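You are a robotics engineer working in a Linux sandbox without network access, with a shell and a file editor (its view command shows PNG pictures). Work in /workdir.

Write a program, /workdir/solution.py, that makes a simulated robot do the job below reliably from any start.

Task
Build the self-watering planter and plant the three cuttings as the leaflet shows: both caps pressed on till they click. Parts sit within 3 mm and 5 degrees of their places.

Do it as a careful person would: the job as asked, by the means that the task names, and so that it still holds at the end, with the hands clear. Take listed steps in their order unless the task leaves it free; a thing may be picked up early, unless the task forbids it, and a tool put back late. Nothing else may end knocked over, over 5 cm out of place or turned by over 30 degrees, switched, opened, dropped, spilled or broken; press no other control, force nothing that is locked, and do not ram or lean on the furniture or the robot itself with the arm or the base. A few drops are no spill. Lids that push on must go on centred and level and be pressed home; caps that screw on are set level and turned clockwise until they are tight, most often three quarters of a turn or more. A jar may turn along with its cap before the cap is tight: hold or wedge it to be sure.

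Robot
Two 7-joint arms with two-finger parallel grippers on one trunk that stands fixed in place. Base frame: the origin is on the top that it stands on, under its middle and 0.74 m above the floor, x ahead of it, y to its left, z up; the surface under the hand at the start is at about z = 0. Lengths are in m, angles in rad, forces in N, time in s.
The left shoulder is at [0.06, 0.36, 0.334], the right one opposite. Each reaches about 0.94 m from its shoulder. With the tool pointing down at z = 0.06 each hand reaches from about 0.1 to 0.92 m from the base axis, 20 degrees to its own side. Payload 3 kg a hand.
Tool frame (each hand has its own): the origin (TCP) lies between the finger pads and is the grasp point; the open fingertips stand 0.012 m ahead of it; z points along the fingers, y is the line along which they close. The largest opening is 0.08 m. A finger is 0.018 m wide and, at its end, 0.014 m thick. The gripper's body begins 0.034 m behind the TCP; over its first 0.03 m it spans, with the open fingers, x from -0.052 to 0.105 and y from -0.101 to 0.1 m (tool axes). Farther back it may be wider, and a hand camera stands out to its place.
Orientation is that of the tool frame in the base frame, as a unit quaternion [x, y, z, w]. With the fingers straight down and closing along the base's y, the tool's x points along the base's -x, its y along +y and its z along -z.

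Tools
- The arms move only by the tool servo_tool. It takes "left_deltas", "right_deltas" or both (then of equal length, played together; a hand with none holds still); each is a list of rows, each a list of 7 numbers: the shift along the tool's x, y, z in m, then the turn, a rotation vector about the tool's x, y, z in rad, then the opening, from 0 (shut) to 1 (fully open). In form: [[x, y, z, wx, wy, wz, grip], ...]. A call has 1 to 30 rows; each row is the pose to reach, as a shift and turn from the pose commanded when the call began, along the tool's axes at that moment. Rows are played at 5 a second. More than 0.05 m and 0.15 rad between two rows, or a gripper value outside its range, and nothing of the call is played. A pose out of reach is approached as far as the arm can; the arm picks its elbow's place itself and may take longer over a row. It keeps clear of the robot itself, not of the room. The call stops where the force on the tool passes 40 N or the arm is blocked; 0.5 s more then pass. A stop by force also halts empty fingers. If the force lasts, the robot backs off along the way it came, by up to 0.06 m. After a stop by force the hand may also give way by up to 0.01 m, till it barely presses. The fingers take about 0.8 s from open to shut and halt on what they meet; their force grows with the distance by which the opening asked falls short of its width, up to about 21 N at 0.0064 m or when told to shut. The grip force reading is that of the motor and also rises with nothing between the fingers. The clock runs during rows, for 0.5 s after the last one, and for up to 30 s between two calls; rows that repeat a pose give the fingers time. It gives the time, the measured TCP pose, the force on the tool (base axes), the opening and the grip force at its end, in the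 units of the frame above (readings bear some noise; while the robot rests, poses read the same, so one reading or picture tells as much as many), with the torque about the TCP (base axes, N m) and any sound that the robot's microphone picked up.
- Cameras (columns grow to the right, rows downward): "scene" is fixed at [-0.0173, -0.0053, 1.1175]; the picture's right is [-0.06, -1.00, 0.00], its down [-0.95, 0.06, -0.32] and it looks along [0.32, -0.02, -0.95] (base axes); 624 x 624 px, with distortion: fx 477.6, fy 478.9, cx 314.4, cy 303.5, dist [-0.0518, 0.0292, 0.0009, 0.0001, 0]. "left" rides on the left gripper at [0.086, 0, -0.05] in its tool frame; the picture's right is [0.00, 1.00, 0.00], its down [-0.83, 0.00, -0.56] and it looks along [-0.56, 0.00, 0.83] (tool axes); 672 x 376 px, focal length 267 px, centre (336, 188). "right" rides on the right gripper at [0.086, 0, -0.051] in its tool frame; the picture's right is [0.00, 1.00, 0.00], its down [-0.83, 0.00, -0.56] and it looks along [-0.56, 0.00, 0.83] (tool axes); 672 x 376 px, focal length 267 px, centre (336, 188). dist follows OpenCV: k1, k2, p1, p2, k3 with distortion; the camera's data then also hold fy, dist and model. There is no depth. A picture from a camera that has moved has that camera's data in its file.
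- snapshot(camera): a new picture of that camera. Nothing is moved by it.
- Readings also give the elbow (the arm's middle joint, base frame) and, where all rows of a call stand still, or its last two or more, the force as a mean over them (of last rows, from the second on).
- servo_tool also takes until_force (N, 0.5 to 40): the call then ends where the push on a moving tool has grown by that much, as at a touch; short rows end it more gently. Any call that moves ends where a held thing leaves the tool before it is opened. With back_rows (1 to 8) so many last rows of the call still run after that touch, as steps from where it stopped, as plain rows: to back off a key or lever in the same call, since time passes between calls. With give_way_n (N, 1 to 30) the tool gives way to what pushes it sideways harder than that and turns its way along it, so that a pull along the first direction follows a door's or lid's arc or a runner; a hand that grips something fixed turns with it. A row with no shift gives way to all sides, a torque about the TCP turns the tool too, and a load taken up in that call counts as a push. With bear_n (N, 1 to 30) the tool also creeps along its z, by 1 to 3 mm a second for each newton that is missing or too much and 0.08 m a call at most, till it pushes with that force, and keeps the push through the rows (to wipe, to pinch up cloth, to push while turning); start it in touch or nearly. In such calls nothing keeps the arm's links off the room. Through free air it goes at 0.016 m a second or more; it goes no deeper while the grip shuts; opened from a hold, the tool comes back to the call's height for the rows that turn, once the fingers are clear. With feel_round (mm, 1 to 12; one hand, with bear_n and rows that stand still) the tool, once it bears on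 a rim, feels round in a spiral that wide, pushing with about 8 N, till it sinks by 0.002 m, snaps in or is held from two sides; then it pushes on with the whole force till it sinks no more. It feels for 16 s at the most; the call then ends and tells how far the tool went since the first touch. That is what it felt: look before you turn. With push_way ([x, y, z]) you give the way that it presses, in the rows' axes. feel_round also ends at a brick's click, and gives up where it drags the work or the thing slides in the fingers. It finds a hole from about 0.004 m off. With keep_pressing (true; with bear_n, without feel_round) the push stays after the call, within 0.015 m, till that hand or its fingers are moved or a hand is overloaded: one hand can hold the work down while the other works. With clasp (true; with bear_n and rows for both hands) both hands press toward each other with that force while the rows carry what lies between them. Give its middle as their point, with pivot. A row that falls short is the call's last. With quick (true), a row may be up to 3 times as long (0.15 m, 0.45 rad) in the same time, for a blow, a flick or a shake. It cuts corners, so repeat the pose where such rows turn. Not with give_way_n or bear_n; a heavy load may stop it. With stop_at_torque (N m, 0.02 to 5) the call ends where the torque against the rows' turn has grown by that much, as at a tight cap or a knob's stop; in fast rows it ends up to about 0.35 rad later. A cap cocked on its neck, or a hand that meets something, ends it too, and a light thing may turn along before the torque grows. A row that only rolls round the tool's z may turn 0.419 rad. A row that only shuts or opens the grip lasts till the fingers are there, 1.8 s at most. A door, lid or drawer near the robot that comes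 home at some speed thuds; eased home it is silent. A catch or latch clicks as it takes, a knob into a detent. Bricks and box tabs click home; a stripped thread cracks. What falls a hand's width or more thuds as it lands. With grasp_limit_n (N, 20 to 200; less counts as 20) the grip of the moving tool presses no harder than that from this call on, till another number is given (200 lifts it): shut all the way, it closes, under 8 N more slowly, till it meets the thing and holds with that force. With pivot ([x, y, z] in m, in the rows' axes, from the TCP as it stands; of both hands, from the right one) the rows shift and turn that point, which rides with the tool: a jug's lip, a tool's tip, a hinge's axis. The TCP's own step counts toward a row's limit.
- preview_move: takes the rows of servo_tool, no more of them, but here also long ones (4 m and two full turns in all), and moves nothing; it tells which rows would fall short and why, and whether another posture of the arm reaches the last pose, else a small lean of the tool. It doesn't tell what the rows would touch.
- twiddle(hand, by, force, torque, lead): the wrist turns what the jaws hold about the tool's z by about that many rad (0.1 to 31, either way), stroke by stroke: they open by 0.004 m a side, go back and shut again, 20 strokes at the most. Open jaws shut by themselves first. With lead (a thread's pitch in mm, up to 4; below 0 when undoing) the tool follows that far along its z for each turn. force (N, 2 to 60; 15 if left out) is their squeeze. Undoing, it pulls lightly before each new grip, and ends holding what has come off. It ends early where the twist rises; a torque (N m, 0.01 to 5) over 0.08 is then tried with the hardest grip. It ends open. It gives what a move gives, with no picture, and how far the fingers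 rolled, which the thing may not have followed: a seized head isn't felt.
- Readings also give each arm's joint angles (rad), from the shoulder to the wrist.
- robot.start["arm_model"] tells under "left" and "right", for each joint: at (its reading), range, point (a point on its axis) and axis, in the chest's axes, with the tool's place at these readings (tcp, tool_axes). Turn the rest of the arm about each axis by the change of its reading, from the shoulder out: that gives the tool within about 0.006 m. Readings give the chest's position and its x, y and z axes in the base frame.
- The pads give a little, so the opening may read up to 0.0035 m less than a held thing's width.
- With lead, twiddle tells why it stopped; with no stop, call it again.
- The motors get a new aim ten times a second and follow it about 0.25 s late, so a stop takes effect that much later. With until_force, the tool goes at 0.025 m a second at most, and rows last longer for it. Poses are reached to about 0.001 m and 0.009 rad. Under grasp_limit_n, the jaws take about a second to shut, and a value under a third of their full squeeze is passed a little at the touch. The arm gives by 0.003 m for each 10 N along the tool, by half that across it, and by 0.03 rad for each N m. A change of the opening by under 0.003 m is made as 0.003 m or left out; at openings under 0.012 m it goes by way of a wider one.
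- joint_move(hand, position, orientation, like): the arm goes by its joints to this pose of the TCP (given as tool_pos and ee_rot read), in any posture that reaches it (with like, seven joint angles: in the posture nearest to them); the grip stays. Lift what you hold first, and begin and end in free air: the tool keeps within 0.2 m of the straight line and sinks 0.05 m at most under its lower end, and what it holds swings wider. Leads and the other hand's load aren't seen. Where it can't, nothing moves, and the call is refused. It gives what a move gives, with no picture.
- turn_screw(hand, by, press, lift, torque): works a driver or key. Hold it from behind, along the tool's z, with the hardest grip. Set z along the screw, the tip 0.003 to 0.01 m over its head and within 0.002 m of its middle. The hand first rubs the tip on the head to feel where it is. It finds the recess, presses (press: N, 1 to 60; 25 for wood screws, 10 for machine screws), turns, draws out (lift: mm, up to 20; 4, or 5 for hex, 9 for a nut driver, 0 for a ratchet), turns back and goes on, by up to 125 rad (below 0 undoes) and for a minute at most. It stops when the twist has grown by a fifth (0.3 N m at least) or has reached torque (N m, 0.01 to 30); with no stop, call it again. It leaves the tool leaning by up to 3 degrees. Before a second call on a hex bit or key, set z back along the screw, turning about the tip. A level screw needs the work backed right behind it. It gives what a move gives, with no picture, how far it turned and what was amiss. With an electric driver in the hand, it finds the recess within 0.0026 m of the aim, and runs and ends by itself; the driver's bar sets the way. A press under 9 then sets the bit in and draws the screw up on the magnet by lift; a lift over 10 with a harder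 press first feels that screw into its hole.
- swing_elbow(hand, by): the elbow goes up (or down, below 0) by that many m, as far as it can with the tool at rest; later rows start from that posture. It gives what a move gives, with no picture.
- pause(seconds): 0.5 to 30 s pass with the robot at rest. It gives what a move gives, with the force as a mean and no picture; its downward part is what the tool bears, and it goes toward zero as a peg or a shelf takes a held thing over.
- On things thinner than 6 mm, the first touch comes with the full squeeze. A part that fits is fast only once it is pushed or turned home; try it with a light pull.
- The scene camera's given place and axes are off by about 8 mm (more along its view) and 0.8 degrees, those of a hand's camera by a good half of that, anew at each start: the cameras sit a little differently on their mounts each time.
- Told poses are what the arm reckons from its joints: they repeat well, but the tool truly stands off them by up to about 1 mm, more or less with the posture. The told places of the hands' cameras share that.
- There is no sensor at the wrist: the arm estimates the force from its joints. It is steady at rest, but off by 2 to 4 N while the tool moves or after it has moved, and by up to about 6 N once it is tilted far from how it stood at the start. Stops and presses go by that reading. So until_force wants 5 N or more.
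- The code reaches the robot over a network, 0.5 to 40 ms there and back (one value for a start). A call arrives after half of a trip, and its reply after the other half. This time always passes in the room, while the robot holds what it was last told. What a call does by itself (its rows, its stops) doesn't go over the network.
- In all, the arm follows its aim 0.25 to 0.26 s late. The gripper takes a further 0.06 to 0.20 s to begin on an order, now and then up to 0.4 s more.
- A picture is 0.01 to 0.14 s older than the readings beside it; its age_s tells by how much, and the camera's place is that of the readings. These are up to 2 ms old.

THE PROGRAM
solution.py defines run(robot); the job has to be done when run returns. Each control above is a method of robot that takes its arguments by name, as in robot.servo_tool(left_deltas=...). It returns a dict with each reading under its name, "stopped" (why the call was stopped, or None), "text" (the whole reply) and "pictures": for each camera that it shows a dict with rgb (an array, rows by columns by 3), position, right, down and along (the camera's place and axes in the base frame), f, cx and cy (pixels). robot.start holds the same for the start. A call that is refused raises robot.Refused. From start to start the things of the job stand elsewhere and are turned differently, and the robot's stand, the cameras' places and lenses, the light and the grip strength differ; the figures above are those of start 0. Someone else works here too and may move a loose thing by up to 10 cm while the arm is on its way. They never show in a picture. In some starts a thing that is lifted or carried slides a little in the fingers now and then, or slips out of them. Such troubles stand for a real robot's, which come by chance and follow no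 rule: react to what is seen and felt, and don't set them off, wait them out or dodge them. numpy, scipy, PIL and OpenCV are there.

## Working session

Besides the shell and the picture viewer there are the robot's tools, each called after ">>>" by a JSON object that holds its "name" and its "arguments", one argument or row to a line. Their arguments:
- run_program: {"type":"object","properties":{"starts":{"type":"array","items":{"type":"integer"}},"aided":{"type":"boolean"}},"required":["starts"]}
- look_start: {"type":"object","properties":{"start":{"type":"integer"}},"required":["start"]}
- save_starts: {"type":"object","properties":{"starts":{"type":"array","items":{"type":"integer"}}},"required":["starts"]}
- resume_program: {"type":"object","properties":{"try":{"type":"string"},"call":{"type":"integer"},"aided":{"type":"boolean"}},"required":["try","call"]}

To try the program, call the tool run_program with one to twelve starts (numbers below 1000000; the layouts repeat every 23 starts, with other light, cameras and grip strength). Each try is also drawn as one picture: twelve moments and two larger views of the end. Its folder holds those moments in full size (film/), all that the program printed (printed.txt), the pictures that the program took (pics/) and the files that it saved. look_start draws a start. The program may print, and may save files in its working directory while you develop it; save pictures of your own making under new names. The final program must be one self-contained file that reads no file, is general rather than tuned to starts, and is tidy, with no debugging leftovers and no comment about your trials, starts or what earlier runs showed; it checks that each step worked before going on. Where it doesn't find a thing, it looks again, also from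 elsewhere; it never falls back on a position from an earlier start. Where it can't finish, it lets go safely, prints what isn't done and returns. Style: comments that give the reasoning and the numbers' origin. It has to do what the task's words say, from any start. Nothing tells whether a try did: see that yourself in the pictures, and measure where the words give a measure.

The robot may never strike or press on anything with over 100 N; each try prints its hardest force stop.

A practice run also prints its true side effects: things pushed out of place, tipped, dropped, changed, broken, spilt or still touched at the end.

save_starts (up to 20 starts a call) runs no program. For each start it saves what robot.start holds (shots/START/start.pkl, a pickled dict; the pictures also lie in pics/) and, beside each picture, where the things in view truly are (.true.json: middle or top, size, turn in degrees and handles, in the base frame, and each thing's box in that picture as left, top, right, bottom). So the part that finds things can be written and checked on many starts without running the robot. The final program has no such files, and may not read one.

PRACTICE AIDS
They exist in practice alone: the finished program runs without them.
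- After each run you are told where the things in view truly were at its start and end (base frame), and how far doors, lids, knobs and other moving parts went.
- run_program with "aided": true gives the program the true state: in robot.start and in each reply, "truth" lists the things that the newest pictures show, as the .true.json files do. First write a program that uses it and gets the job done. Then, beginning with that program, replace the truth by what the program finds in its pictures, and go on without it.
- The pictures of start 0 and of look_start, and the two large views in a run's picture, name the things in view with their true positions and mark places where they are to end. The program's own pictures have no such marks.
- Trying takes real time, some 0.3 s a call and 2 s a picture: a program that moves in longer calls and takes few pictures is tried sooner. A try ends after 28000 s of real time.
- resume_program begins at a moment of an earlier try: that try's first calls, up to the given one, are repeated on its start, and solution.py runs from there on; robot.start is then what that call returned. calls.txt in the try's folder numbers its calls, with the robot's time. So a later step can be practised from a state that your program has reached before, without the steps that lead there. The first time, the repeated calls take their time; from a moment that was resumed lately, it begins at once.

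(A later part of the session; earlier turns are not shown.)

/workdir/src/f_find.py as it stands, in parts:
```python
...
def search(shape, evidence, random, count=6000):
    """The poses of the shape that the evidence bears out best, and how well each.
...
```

```bash
cd /workdir && cat src/g_crew.py; grep -n "float" runs/033_start15/log.txt | head -12 | cut -c1-220
```

```text
# ----------------------------------------------------------------------------- moving and looking

# Large things are looked for first: once on the map, they explain what they hide.
THINGS = [TROUGH, BOARD, DECK, LEAFLET, *[ARCH] * 2, *[POT] * 3, TUBE, FLOAT, FILLER_CAP,
          *[CUTTING] * 3, *[WICK] * 3, GAUGE_CAP]
SAFE_HEIGHT = 0.2       # the hands stay over the tallest part (an arch, 0.18) while one is lost
# Views of the trough from above and from four sides: the camera's place from the trough's middle,
# and the tool's yaw and pitch in degrees. They are for the left hand; the right one mirrors them.
TROUGH_VIEWS = [(0, 0, 0.32, 0, 34), (-0.1, -0.05, 0.3, 0, 8), (0, -0.13, 0.3, 50, 15),
                (0, 0.13, 0.3, -50, 15), (0.09, 0, 0.33, 0, 50)]


def borne_out(support, colour):
    """Whether a thing is there, by the shares of its edges and its colour that are seen. Shadows
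    may take half of the edges away, and glare much of the colour."""
    return support > 0.25 and colour > 0.12 and support + 0.5 * colour > 0.55


class Crew:
    """The two arms at work: they travel, look, and keep the planner's map up to date."""

    def __init__(self, robot):
        self.robot = robot
        self.arms = [Arm(robot, "left"), Arm(robot, "right")]
        self.planner = Planner(self.arms)
        self.random = self.planner.random
        self.planner.things = self.things = [Thing(shape, pose_of(-UP)) for shape in THINGS]
        self.trough = self.things[0]
        for thing in self.things:
            thing.lost, thing.sure = True, False

    def others(self, thing=None):
        """The things, besides this one, that rest in known places."""
        return [other for other in self.things if not (other is thing or other.held or other.lost)]

    def travel(self, arm, joints, pose=None):
        """Through free air to this posture, in which the tool has this pose."""
        route = RouteSearch(self.planner, arm, joints).best()
        if route is None:
            Dev.noway(self, arm, joints)  # DEV
            raise NoWay(f"the {arm.side} arm finds no free way")
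        arm.follow(route)
        if pose is not None: note('  arrived', len(route), (arm.pose - pose)[:3, 3] / MM, gap_between(arm.pose, pose)[1] / DEG)  # DEV
        if pose is not None:
            arm.move(pose)

    def stand_aside(self, arm, joints):
        if np.abs(arm.joints - joints).max() > 0.15:
            self.travel(arm, joints)

    def rise(self, arm, height):
        """Brings the TCP up to this height, as straight as the room allows."""
        pose = moved(arm.aim, (height - arm.aim[2, 3]) * UP)
        joints, reached = arm.solve(pose, arm.joints)
        if height > arm.aim[2, 3] + 0.01 and reached[0] and (arm.slack(joints) > LEAST_SLACK).all():
            aside = self.planner.other(arm).joints
            if self.planner.spare(arm, joints, arm.width, self.planner.room(), aside).min() > 0:
                with suppress(Trouble):
                    self.travel(arm, joints[0], pose)

    # -- taking pictures

    def look(self, arm):
        """A new view. Things that it shows to be gone from their places are marked as lost. The
        small parts in the planter go where that goes."""
        picture = self.robot.snapshot(camera=arm.side)["pictures"][arm.side]
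        arm.note_mount(picture)
        other = self.planner.other(arm)
        balls = np.vstack([self.planner.fixed, np.c_[arm.link_balls(arm.joints)[1][0], Arm.BALLS][:8],
                           np.c_[other.link_balls(other.joints)[1][0], Arm.BALLS]])
        view = View(arm, picture, balls, arm.load)
        for thing in self.others():
            thing.lost = thing.sure and (thing.shape.large or not thing.fitted) and view.misses(thing)
            if thing.lost: note('  MISSED', thing.shape.name, thing.middle / MM, Dev.err(thing))  # DEV
        return view

    def look_from(self, arms, cameras, costs=0.0):
        """The view from the best of these poses that one of the arms gets to, in a list; an empty
        one if none does. The poses have the camera's position and the tool's axes."""
        room, plans = self.planner.room(), []
        for arm in arms:
            tools = cameras @ pose_of(-arm.mount[:3, 3])
            aside = self.planner.rest(self.planner.other(arm), tools[:1, :3, 3])
            more, joints = self.planner.path_costs(arm, [tools], 0.0, arm.width + 0.01, room, aside)
            if any(thing.lost for thing in self.things):
                more += UNFIT * (hand_to_table(moved(tools, -SAFE_HEIGHT * UP), arm.width) < 0)
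            # Short ways are better, and so is a way for which the other arm need not move.
            more += (costs + 0.15 * np.abs(joints - arm.joints).max(1)
                     + min(np.abs(self.planner.other(arm).joints - aside).max(), 1.5))
            plans += [(more[k], arm, aside, joints[k], tools[k]) for k in np.argsort(more)[:2] if more[k] < UNFIT]
        for _, arm, aside, joints, pose in sorted(plans, key=lambda plan: plan[0]):
            note('  view cost', _)  # DEV
            try:
                self.stand_aside(self.planner.other(arm), aside)
                self.travel(arm, joints, pose)
                return [self.look(arm)]
            except Trouble:
                note('  view failed', __import__('sys').exc_info()[1])  # DEV
                self.planner.tried.append((arm, pose))
        note('  no view', cameras[0, :3, 3] / MM)  # DEV
        return []

    def look_at(self, target, offset, thing=None):
        """A view of the target, where the thing is, from about this far off it (see look_from)."""
        count = 500
        strays = self.random.normal(size=(count, 3)) * np.linspace(0, 0.4, count)[:, None]
        sights = strays * np.linalg.norm(offset) - offset
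        # The fingers fill the picture's foot, so the target is kept toward its head.
        yaws, nods = self.random.uniform([-np.pi, -0.4], [np.pi, 0.15], (count, 2)).T
        ahead, aside, up = (unit(sights)[:, None] @ turns_about(2, yaws)[:, :3, :3])[:, 0].T
        pitches = CAMERA_LEAN - np.arctan2(ahead, -up) + nods
        lines = target - np.linspace(0.15, 1, 18)[:, None] * sights[:, None]
        hidden = self.planner.load_gaps(lines, self.planner.room([thing])) < 0.01
        costs = 10 * np.sum(strays ** 2, 1) + (aside / 0.5) ** 4 + 0.5 * pitches ** 2 + 5 * hidden
        cameras = moved(turns_about(2, yaws) @ turns_about(1, pitches + np.pi), target - sights)
        return self.look_from(self.arms, cameras, costs)

    def look_round(self, target, radius, height, count, thing=None):
        """Views of the target from so many places on a circle over it."""
        offsets = placed(turn(z=self.random.uniform(0, 2 * np.pi)), ring(radius, height * UP, count))
        return [view for offset in offsets for view in self.look_at(target, offset, thing)]

    def sweep(self):
        """Views of the whole table, each time from other places. One takes in about 0.4 x 0.7 m."""
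        xs, ys = (np.linspace(low + 0.1, high - 0.1, count) for (low, high), count in zip(self.planner.table.T, (3, 5)))
        return [view for k, y in enumerate(ys) for x in xs[::1 - 2 * (k % 2)]
                for view in self.look_round(np.array([x, y, 0.02]), 0.1, 0.33, 1)]

    # -- the map

    def survey(self):
        """Photographs the table, calibrates the cameras and looks for all things."""
        def rows(arm, ys):
            """The near row looks back to the robot's feet, the far one out to the table's edge."""
            poses = [tool_pose([x, y * np.sign(arm.base[1]), 0.45], 0, pitch * DEG) for k, y in enumerate(ys)
                     for x, pitch in ((0.47, 20), (0.33, 45))[::1 - 2 * (k % 2)]]
            return [view for pose in poses for view in self.look_from([arm], pose[None])]

        Dev.tag = 'survey'  # DEV
        for arm in self.arms:
            self.rise(arm, 0.4)
        views = []
        for arm in self.arms:
            own = rows(arm, (0.38, 0.12))
            set_gains(arm, own)
            views += own
        # Walls may stand close behind the table, and 0.15 m from its ends.
        self.planner.table = table_edges(views)
        self.planner.fence = self.planner.table + [[-0.35, -0.15], [0.025, 0.15]]
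        for arm in self.arms[::-1]:
            outer = abs(self.planner.table[int(arm.base[1] > 0), 1]) - 0.08
            views += rows(arm, [min(outer, 0.64)] * bool(outer > 0.48))
        self.planner.table = table_edges(views)
        note('table', self.planner.table.ravel() / MM)  # DEV

        # Turned end for end, three of the trough's four rings would still fit: 0.76 of its edges.
        for least in (0.85, 0.8, 0.6):
            evidence = Evidence(views, TROUGH.colour, [], self.planner.table, self.planner.table, 0.07)
            for self.trough.pose, _ in list(search(TROUGH, evidence, self.random))[:1]:
                Dev.tag = 'calib'  # DEV
                close = [view for arm in self.arms for side in np.sign(arm.base[1:2])
                         for x, y, z, yaw, pitch in TROUGH_VIEWS for view in self.look_from([arm], tool_pose(
                             self.trough.pose[:3, 3] + [x, side * y, z], side * yaw * DEG, pitch * DEG)[None])]
                support = calibrate(self.trough, close)
                note('calib', support, [a.camera_error[:3, 3] / MM for a in self.arms], self.trough.pose[:3, 3] / MM)  # DEV
                if support > least:
                    self.trough.lost, self.trough.sure, self.trough.fitted = False, True, True
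                    return self.find_lost(views + close, self.planner.table)
            views += self.sweep()
        raise DeadEnd("the trough is not to be found")

    def shift(self, thing, pose):
        """Gives a thing its new pose. All that is fitted in the planter goes along with the trough
        or the deck."""
        change = pose @ inverse(thing.pose)
        for other in self.things:
            if other is thing or (other.fitted and thing.fitted and thing.shape.large):
                other.pose, other.lost, other.sure = change @ other.pose, False, True

    def find_lost(self, views, area):
        for thing in self.things:
            found = thing.lost and find(thing.shape, views, self.others(thing), self.planner.table, area, self.random)
            if found:
                self.shift(thing, found.pose)
                thing.sure, thing.set_here = found.sure, False
            if found is not False and found is not np.False_: note('find', thing.shape.name, found and (found.middle / MM).round(), found and found.sure, Dev.top(), found and Dev.err(thing))  # DEV

    def inspect(self, thing):
        """Measures a thing anew in close views from all sides. If it is not there, it is lost."""
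        Dev.tag = 'inspect ' + thing.shape.name  # DEV
        distance = 0.09 + thing.shape.extent
        views = self.look_round(thing.middle, 0.75 * distance, distance, 5, thing)
        for side in (-1, 1) if thing.shape is GAUGE_CAP and abs(thing.pose[2, 2]) < 0.5 else ():     # into its ends
            views += self.look_at(thing.middle, 0.13 * side * thing.pose[:3, 2] + 0.11 * UP, thing)
        area = thing.middle[:2] + np.array([[-1], [1]]) * (thing.shape.extent + 0.03)
        likely = thing.pose if thing.set_here or thing.fitted else None
        found = find(thing.shape, views, self.others(thing), self.planner.table, area, self.random, likely)
        thing.lost = not found
        if found:
            self.shift(thing, found.pose)
        note('inspect', thing.shape.name, len(views), found and (found.middle / MM).round(), Dev.top(), Dev.err(thing))  # DEV

    def update_map(self):
        """Finds what is lost: round the place where it surely was, or else all over the table.
        Then takes a close look at what has been seen only vaguely."""
        sweeps = 0
        for _ in range(3 * len(self.things)):
            lost = [thing for thing in self.things if thing.lost]
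            vague = [thing for thing in self.things if not thing.sure]
            if not lost and not vague:
                return
            if not lost:
                self.inspect(vague[0])
                continue
            for arm in self.arms:
                self.rise(arm, SAFE_HEIGHT + 0.06)
            if lost[0].sure:
                Dev.tag = 'near ' + lost[0].shape.name  # DEV
                lost[0].sure, spot = False, lost[0].middle * [1, 1, 0] + 0.02 * UP
                area = spot[:2] + np.array([[-1], [1]]) * (lost[0].shape.extent + 0.2)
                self.find_lost(self.look_round(spot, 0.13, 0.3, 4, lost[0]), area)
            elif sweeps < 3:
                Dev.tag = 'sweep'  # DEV
                sweeps += 1
                self.find_lost(self.sweep(), self.planner.table)
            else:
                break
        raise DeadEnd(f"the {(lost + vague)[0].shape.name} is not to be found")

    def measure(self, thing, views, slide):
        """Fits a thing that rests where it is to the views: it may have slid by about slide, and
        turned accordingly. False if they show that it is not there."""
        turn_shows = bool(thing.shape.turns or thing.shape.large or not thing.standing)
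        spin = slide / max(thing.shape.extent, 0.02) * turn_shows
        trial, others = Thing(thing.shape, thing.pose), self.others(thing)
        # Its height is known, but the camera's only to about 0.7 mm.
        support, count = align(trial, views, others, [slide, slide, 0.0007, 0, 0, spin], 0.002 + 1.5 * slide)
        colour = colour_shown(trial, views, others)
        note('  measure', thing.shape.name, support, count, colour, (trial.pose - thing.pose)[:3, 3] / MM, 'err', Dev.err(trial))  # DEV
        if count >= 20 and borne_out(support, colour):
            self.shift(thing, moved(trial.pose, (thing.pose - trial.pose)[2, 3] * UP))
        return count < 20 or borne_out(support, colour)
57:[88s #76] find gauge float [ 258. -586.   65.] True 1.54/0.35@258,-586,64/0 1.46/0.31@258,-586,64/0 [ 2.5 -0.3  6.9] tilt 0.0/0
472:[1264s #793] PLAN gauge float right [ 258.5 -586.3   64.9] g 0 p41y-56 p41y-6 1.52 True
475:[1276s #798]   measure gauge float 0.95 41 0.9197223 [-1.6 -0.1 -0. ] err [ 0.9 -0.5  6.8] tilt 0.0/0
476:[1276s #798]   measure gauge float 0.93 40 0.91957605 [-0.  0. -0.] err [ 0.9 -0.5  6.8] tilt 0.0/0
477:[1277s #800]   measure gauge float 0.87 47 0.89991724 [-0.9  1.5 -0.1] err [-0.1  1.1  6.7] tilt 0.0/0
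478:[1277s #800]   measure gauge float 0.72 88 0.88200945 [-0.   0.  -0.1] err [-0.1  1.1  6.8] tilt 0.0/0
479:[1281s #803]   measure gauge float 0.64 175 0.89510936 [-0.  -0.  -0.3] err [-0.2  1.1  6.5] tilt 0.0/0
504:[1338s #834] find gauge float None None  None
537:[1441s #910] find gauge float None None  None
570:[1531s #976] find gauge float None None  None
602:[1619s #1042] find gauge float None None  None
603:[1619s #1042] GIVE UP gauge float the gauge float is not to be found
```

```bash
cd /workdir && cat > /tmp/zs.py <<'E'
import re,glob,collections,numpy as np
rows=collections.defaultdict(list)
for f in sorted(glob.glob('/workdir/runs/0[23]*_start*/log.txt')):
    seen=False
    for l in open(f):
        if 'PLAN' in l: break
        m=re.search(r'\] find (\D+?) \[.*?\] (True|False) .*\[\s*(\S+)\s+(\S+)\s+(\S+?)\s*\] tilt',l)
        if m:
            rows[m[1]].append((float(m[5]),m[2],f.split('/')[3],float(m[3]),float(m[4])))
for k,v in rows.items():
    z=np.array([a[0] for a in v]); print(k,len(v),'mean %.1f sd %.1f'%(z.mean(),z.std()),[(a[0],a[1][0],a[2]) for a in v if abs(a[0])>2])
E
./py /tmp/zs.py; cat src/e_view.py
```

```text
deck 59 mean 0.0 sd 0.0 []
cane arch 118 mean -0.2 sd 0.8 [(-4.5, 'T', '024_start25'), (-4.5, 'T', '028_start63')]
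pot 177 mean 0.0 sd 0.0 []
gauge tube 59 mean -0.4 sd 0.4 [(2.5, 'T', '028_start63')]
gauge float 59 mean -0.6 sd 1.5 [(-2.2, 'T', '021_start15'), (-5.5, 'T', '024_start38'), (-5.5, 'T', '032_start7'), (6.9, 'T', '033_start15')]
filler cap 56 mean 0.2 sd 1.0 [(5.1, 'F', '022_start10'), (2.3, 'F', '022_start19'), (5.5, 'F', '024_start33')]
cutting 176 mean 0.0 sd 0.1 []
wick 177 mean 0.0 sd 0.4 [(2.1, 'F', '026_start45'), (4.0, 'F', '028_start68')]
gauge cap 58 mean 2.2 sd 2.6 [(8.7, 'F', '021_start6'), (4.0, 'F', '022_start1'), (4.0, 'F', '022_start20'), (4.0, 'F', '024_start24'), (8.9, 'F', '024_start25'), (8.1, 'F', '024_start37'), (2.9, 'F', '024_start38'), (4.0, 'F', '026_start44'), (4.2, 'F', '026_start45'), (8.9, 'F', '026_start48'), (4.0, 'F', '026_start53'), (4.0, 'F', '028_start66'), (4.3, 'F', '028_start68'), (7.6, 'F', '030_start116'), (4.0, 'F', '030_start139'), (2.2, 'F', '030_start78'), (4.0, 'F', '030_start93'), (4.0, 'F', '031_start139'), (8.5, 'F', '031_start82'), (2.3, 'F', '032_start2'), (2.7, 'F', '033_start0'), (4.0, 'F', '033_start20'), (2.2, 'F', '033_start9')]
leaflet 3 mean 0.0 sd 0.0 []


# ----------------------------------------------------------------------------- pictures

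# A colour's tones are the logarithms of its brightness, of red over green and of blue over green.
# Light and shade change only the first. DARK is added to each level to calm the grain in shadows.
TONES, DARK = np.array([[1 / 3, 1, 0], [1 / 3, -1, -1], [1 / 3, 0, 1]], np.float32), 12
TABLE_RGB = np.array([62, 78, 73])      # each camera's gains are set so that the table reads this
# The things' tones as measured in such pictures, and then how far each of the three spreads.
COLOURS = {
    "table": (4.4, -0.2, -0.06, 0.35, 0.03, 0.025), "room": (4.8, -0.03, 0.02, 0.6, 0.04, 0.06),
    "grey": (4.3, -0.03, -0.01, 0.3, 0.025, 0.025), "white": (5.35, -0.02, -0.01, 0.15, 0.025, 0.025),
    "print": (5.0, -0.01, -0.03, 0.4, 0.035, 0.035), "wood": (4.7, 0.15, -0.29, 0.3, 0.025, 0.035),
    "cane": (4.4, 0.18, -0.48, 0.25, 0.04, 0.055), "cream": (4.65, 0.035, -0.155, 0.35, 0.035, 0.025),
    "clear": (4.9, -0.1, -0.01, 0.18, 0.025, 0.02), "blue": (4.3, -0.41, 0.39, 0.55, 0.13, 0.09),
    "clay": (3.9, 0.59, -0.23, 0.5, 0.12, 0.07), "red": (4.1, 0.95, -0.2, 0.35, 0.13, 0.1),
    "green": (3.8, -0.66, -0.43, 0.35, 0.1, 0.08), "leaf": (3.9, -0.35, -0.48, 0.3, 0.09, 0.12),
    "brown": (3.75, 0.16, -0.16, 0.28, 0.055, 0.055)}


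def edge_strength(slopes, brighter):
    """How clear edges are, from rows of the colours' slopes across them (see circle_mark)."""
    return np.where(brighter[:, None] == 0, np.linalg.norm(slopes, axis=2),
                    (-brighter[:, None] * slopes.sum(2) / np.sqrt(3)).clip(0))


class View:
    """A picture of a hand's camera, with where it was taken and what of the robot is in it."""

    def __init__(self, arm, picture, balls, held=None):
        self.arm, self.balls = arm, balls
        self.rgb = picture["rgb"]
        self.told = camera_pose(picture)
        self.focal = picture["f"]
        self.centre = np.array([picture["cx"], picture["cy"]]) - 0.5    # pixels count from 0
        self.tool = self.told @ inverse(arm.mount)      # has one more digit than the tool's reading
        self.width = arm.width
        self.held = held and Thing(held.shape, self.tool @ arm.hold)

    @property
    def pose(self):
        return self.told @ self.arm.camera_error

    def local(self, points):
        pose = self.pose
        return (points - pose[:3, 3]) @ pose[:3, :3]

    def pixels(self, points):
        local = self.local(points)
        return self.focal * local[..., :2] / np.maximum(local[..., 2:], 0.001) + self.centre

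    def points(self, pixels, depths):
        """The points that lie behind these pixels, this far along the camera's axis."""
        flat = np.c_[(pixels - self.centre) / self.focal, np.ones(len(pixels))]
        return placed(self.pose, flat * np.reshape(depths, (-1, 1)))

    def sample(self, image, pixels):
        pixels = pixels.astype(np.float32)
        return cv2.remap(image, pixels[..., 0], pixels[..., 1], cv2.INTER_LINEAR,
                         borderMode=cv2.BORDER_REPLICATE)

    def to_robot(self, points):
        """At which share of the way to each point the line of sight meets the fingers or links."""
        eye = self.pose[:3, 3]
        lows, highs = (corners[:4, None] for corners in hand_boxes(self.width))
        start = placed(inverse(self.tool), eye)
        rays = placed(inverse(self.tool), points) - start + 1e-9
        meets = np.stack([(lows - 0.001 - start) / rays, (highs + 0.001 - start) / rays])
        enter, leave = meets.min(0).max(2), meets.max(0).min(2)
        shares = np.where(enter < leave, enter / 1.1, np.inf).min(0)        # with their shadows
        middles = self.balls[:, :3] - eye
        nearest = unit(points - eye) @ middles.T
        inside = nearest ** 2 - (np.sum(middles * middles, 1) - self.balls[:, 3] ** 2)
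        k, ball = np.nonzero((inside > 0) & (nearest > 0))
        reach = nearest[k, ball] - np.sqrt(inside[k, ball])
        np.minimum.at(shares, k, reach / np.linalg.norm(points[k] - eye, axis=1))
        return shares

    def to_things(self, points, things):
        """At which share of the way to each point the line of sight first meets one of the things,
        and that thing's colour there."""
        shares, colours = np.full(len(points), np.inf), np.full(len(points), None)
        eye = self.pose[:3, 3]
        ways = unit(points - eye)
        for thing in things:
            back = inverse(thing.pose)
            for piece in thing.shape.pieces:
                toward = placed(thing.pose, piece.middle) - eye
                near = np.flatnonzero(toward @ toward - (ways @ toward) ** 2 < piece.extent ** 2)
                if len(near):
                    enter, leave = piece.span(placed(back, eye), placed(back, points[near]))
                    met = (enter < leave) & (enter < shares[near]) & (leave > 0)
                    shares[near[met]] = enter[met]
                    colours[near[met]] = piece.colour or thing.shape.colour
        return shares, colours

    def behind_things(self, points, things, reach=0.995):
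        return self.to_things(points, things)[0] < reach

    @cached_property
    def tones(self):
        return np.log(cv2.GaussianBlur(self.rgb * self.arm.gains, (0, 0), 0.7) + DARK) @ TONES

    def likeness(self, colour):
        """How well each pixel fits the colour, from 0 to 1; 0.5 at three spreads off."""
        means, spreads = np.array(COLOURS[colour]).reshape(2, 3)
        off = cv2.transform(self.tones, np.c_[np.diag(1 / spreads), -means / spreads])
        return 1 / (1 + np.square(cv2.transform(off * off, np.full((1, 3), 1 / 9))))

    def backdrop(self, things, table):
        """What the picture would show if there were only these things on the table: the depth at
        each pixel, how well the pixel fits a colour that would be there or just beside it, and
        whether two colours meet there."""
        height, width = self.rgb.shape[:2]
        rows, columns = np.mgrid[1.5:height:4, 1.5:width:4]
        eye = self.pose[:3, 3]
        ends = self.points(np.c_[columns.ravel(), rows.ravel()], 1.0)
        floor = eye[2] / np.maximum(eye[2] - ends[:, 2], 0.01)
        spots = (eye + floor[:, None] * (ends - eye))[:, :2]
        depths, colours = self.to_things(ends, things + [self.held] * bool(self.held))
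        colours[depths == np.inf] = "room"
        colours[(depths == np.inf) & ((spots > table[0]) & (spots < table[1])).all(1)] = "table"
        robot = self.to_robot(ends)
        colours[robot < np.minimum(depths, floor)] = "room"

        def enlarged(values, widen=1):
            image = cv2.dilate(values.reshape(rows.shape).astype(np.float32), np.ones((widen, widen)))
            return cv2.resize(image, (width, height), interpolation=cv2.INTER_NEAREST)

        areas = {colour: enlarged(colours == colour, 3) for colour in set(colours)}
        fits = np.max([self.likeness(colour) * area for colour, area in areas.items()], 0)
        return enlarged(np.minimum.reduce([depths, floor, robot])), fits, sum(areas.values()) > 1

    @cached_property
    def bare(self):
        """1 where the picture shows nothing but the table for 2 px around."""
        return cv2.erode((self.likeness("table") > 0.5).astype(np.uint8), np.ones((5, 5)))

    def misses(self, thing):
        """Whether the picture shows the bare table where much of the thing should be."""
        probes = placed(thing.pose, thing.shape.probes)
        pixels = self.pixels(probes[self.frames(probes)])
        return len(pixels) > len(probes) / 2 and self.sample(self.bare, pixels[None]).mean() > 0.4

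    def frames(self, points):
        pixels = self.pixels(points)
        return ((self.local(points)[:, 2] > 0.03) & (pixels > 3).all(1)
                & (pixels < np.array(self.rgb.shape[1::-1]) - 4).all(1))

    def sees(self, points, things=()):
        seen = self.frames(points)
        seen[seen] = self.to_robot(points[seen]) > 1
        seen[seen] = ~self.behind_things(points[seen], things)
        return seen

    def edges_of(self, thing, others):
        """Where the picture should show edges of the thing: points on it, the edges' outward
        directions in the picture, and which side is the brighter (see circle_mark)."""
        shape, found = thing.shape, []
        if self.local(thing.middle)[2] < 0.03:
            return np.zeros((0, 3)), np.zeros((0, 2)), np.zeros(0)
        for piece in shape.outlined:
            corners = placed(thing.pose, piece.corners)
            pixels = self.pixels(corners)
            loop = cv2.convexHull(pixels.astype(np.float32), returnPoints=False)[:, 0]
            loop = np.r_[loop, loop[0]]
            sides = np.diff(pixels[loop], axis=0)
            marks = np.r_[0, np.cumsum(np.linalg.norm(sides, axis=1))]
            places = np.interp(np.arange(0.5, marks[-1], max(2.0, marks[-1] / 160)),
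                               marks, np.arange(len(loop)))
            k, share = places.astype(int), (places % 1)[:, None]
            points = corners[loop[k]] * (1 - share) + corners[loop[k + 1]] * share
            normals = unit(sides[k, ::-1] * [1, -1])
            # An outline that lies over another piece of the same thing shows no sure edge.
            beside = self.points(self.pixels(points) + 1.5 * normals, self.local(points)[:, 2])
            free = ~self.behind_things(beside, [thing], reach=np.inf)
            found.append((points[free], normals[free], np.zeros(free.sum())))
        if shape.marks:
            points = placed(thing.pose, shape.marks[0])
            outward = shape.marks[1] @ thing.pose[:3, :3].T
            along = self.pixels(points + 1e-4 * np.cross(thing.pose[:3, 2], outward)) - self.pixels(points)
            # Seen at under 12 degrees, the edges on a face run into each other.
            free = ((unit(self.pose[:3, 3] - points) @ thing.pose[:3, 2] > 0.2)
                    & ~self.behind_things(points + 0.001 * thing.pose[:3, 2], [thing]))
            found.append((points[free], unit(along[free, ::-1] * [-1, 1]), shape.marks[2][free]))
        if not found:
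            return np.zeros((0, 3)), np.zeros((0, 2)), np.zeros(0)
        points, normals, brighter = (np.concatenate(column) for column in zip(*found))
        seen = self.sees(points, others)
        return points[seen], normals[seen], brighter[seen]

    def finger_edges(self):
        """The same for two edges on each finger, where its dark pad meets the metal."""
        points, normals = [], []
        for side in (-1, 1):
            for ends in (((9, 9.5, -4), (9, 9.36, 8)), ((6, 6.94, -7), (-6, 6.94, -7))):
                line = placed(self.tool, (np.linspace(*ends, 12) * MM + [0, self.width / 2, 0]) * [1, side, 1])
                across = unit(np.diff(self.pixels(line), axis=0).mean(0))[::-1] * [1, -1]
                points += list(line)
                normals += [side * np.sign(across[0]) * across] * len(line)
        return np.array(points), np.array(normals), np.full(len(points), -1)

    @cached_property
    def smooth(self):
        return cv2.GaussianBlur(self.rgb, (0, 0), 0.9)

    def best_shift(self, pixels, normals, brighter, reach):
        """The shift within reach (px) that lays most of these edges on edges of the picture."""
        shifts = np.mgrid[-reach:reach + 1, -reach:reach + 1].reshape(2, -1).T
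        some = slice(None, None, len(pixels) // 150 + 1)
        slopes = sum(0.5 * side * self.sample(self.smooth, (pixels + side * normals)[some, None] + shifts)
                     for side in (-1, 1))
        shown = np.tanh(edge_strength(slopes, brighter[some]) / 12).mean(0)
        return shifts[np.argmax(shown * (1 - 0.15 * np.sum(shifts ** 2, 1) / reach ** 2))]

    def nearest_edges(self, pixels, normals, brighter, reach):
        """How far out along the normals the clearest edge within reach (px) lies, and whether
        there is one."""
        steps = np.arange(-reach - 2, reach + 2.01, 0.5)
        line = pixels[:, None] + steps[:, None] * normals[:, None]
        aside = (normals[:, ::-1] * [1, -1])[:, None]
        image = self.rgb.astype(np.float32)
        colours = np.mean([self.sample(image, line + k * aside) for k in (-0.7, 0, 0.7)], 0)
        slopes = 2 * gaussian_filter1d(colours, 1.4, axis=1, order=1)       # per pixel
        strength = edge_strength(slopes, brighter)
        peaks = ((strength >= np.roll(strength, 1, 1)) & (strength >= np.roll(strength, -1, 1))
                 & (np.abs(steps) <= reach))
        best = np.argmax(strength * peaks * np.exp(-0.5 * (steps / reach) ** 2), 1)
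        best, row = best.clip(1, len(steps) - 2), np.arange(len(pixels))
        before, top, after = (strength[row, best + k] for k in (-1, 0, 1))
        offsets = steps[best] + 0.25 * (before - after) / np.minimum(before - 2 * top + after, -1e-6)
        return offsets, peaks[row, best] & (top > 3)        # grain stays under 3 levels a pixel


def colour_shown(thing, views, others):
    """How well the views show the thing's colour where they see it, from 0 to 1; 1 if they do not."""
    probes, fits = placed(thing.pose, thing.shape.probes), []
    for view in views:
        pixels = view.pixels(probes[view.sees(probes, others + [view.held] * bool(view.held))])
        fits += list(view.sample(view.likeness(thing.shape.colour), pixels[None])[0]) if len(pixels) else []
    return np.mean(fits) if len(fits) > 10 else 1.0


def align(thing, views, others, spread, reach=0.006, frame=None, calibrate=None):
    """Moves the thing till its edges lie on those in the views. Returns the share of them that
    is found there and their number.

    spread says how far it may have shifted along, and turned about, the axes of frame (the
    base's, at the thing's middle, if left out); 0 holds it. reach is how far off it may be at
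    first. With calibrate, an arm, that arm's camera error is solved for as well; once that is
    small, the edges of its fingers tie the camera to the TCP.
    """
    frame = pose_of(thing.middle) if frame is None else frame
    # The unknowns: the thing's shift and turn, the camera's, and how far blur widens outlines.
    spread = np.r_[spread, np.repeat([0.006, 0.01], 3) * (calibrate is not None), 0.3]
    total, support = np.zeros(13), np.zeros(0, bool)
    for first, share in zip([True] + [False] * 5, (1, 0.7, 0.5, 0.3, 0, 0)):
        sights = [(view, True, *view.edges_of(thing, others + [view.held] * bool(view.held and not thing.held)))
                  for view in views]
        sights += [(view, False, *view.finger_edges()) for view in views if view.arm is calibrate and reach < 0.01]
        slopes, errors, scales, found, owns = [], [], [], [], []
        for view, own, points, normals, brighter in sights:
            if not len(points):
                continue
            local = view.local(points)
            pixel_reach = round(np.clip(share * reach * view.focal / np.median(local[:, 2]), 2, 14))
            pixels, shift = view.pixels(points), np.zeros(2)
            if first:
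                shift = view.best_shift(pixels, normals, brighter, pixel_reach)
                pixel_reach = max(pixel_reach // 2, 2)
            offsets, good = view.nearest_edges(pixels + shift, normals, brighter, pixel_reach)
            # How a point's picture moves along its normal as the point moves.
            pull = view.focal / local[:, 2:] * np.c_[
                normals, -np.sum(normals * local[:, :2], 1) / local[:, 2]]
            framed = own * pull @ view.pose[:3, :3].T @ frame[:3, :3]
            slopes.append(np.c_[
                framed, np.cross(placed(inverse(frame), points), framed),
                -np.c_[pull, np.cross(local, pull)] * (view.arm is calibrate), brighter == 0])
            errors.append(offsets + normals @ shift - total[12] * (brighter == 0))
            scales.append(np.full(len(points), pixel_reach / 5 + np.linalg.norm(shift) / 3))
            found.append(good)
            owns.append(np.full(len(points), own))
        if not any(map(any, owns)):
            return 0.0, 0
        slopes, errors, scales, found, owns = map(np.concatenate, (slopes, errors, scales, found, owns))
        slopes, step = slopes * spread, np.zeros(13)
        for _ in range(6):
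            # Cauchy weights. Neighbouring points err alike, so each counts as if 1.5 px off.
            weights = found / (1 + ((errors - slopes @ step) / scales) ** 2) / 1.5 ** 2
            step = np.linalg.solve(slopes.T * weights @ slopes + np.eye(13),
                                   slopes.T * weights @ errors - total / np.maximum(spread, 1e-9))
        support = (found & (np.abs(errors - slopes @ step) < 1))[owns]
        step *= spread
        total += step
        thing.pose = frame @ moved(turn(*step[3:6]), step[:3]) @ inverse(frame) @ thing.pose
        if calibrate is not None:
            calibrate.camera_error = calibrate.camera_error @ moved(turn(*step[9:12]), step[6:9])
    return support.mean(), len(support)
```

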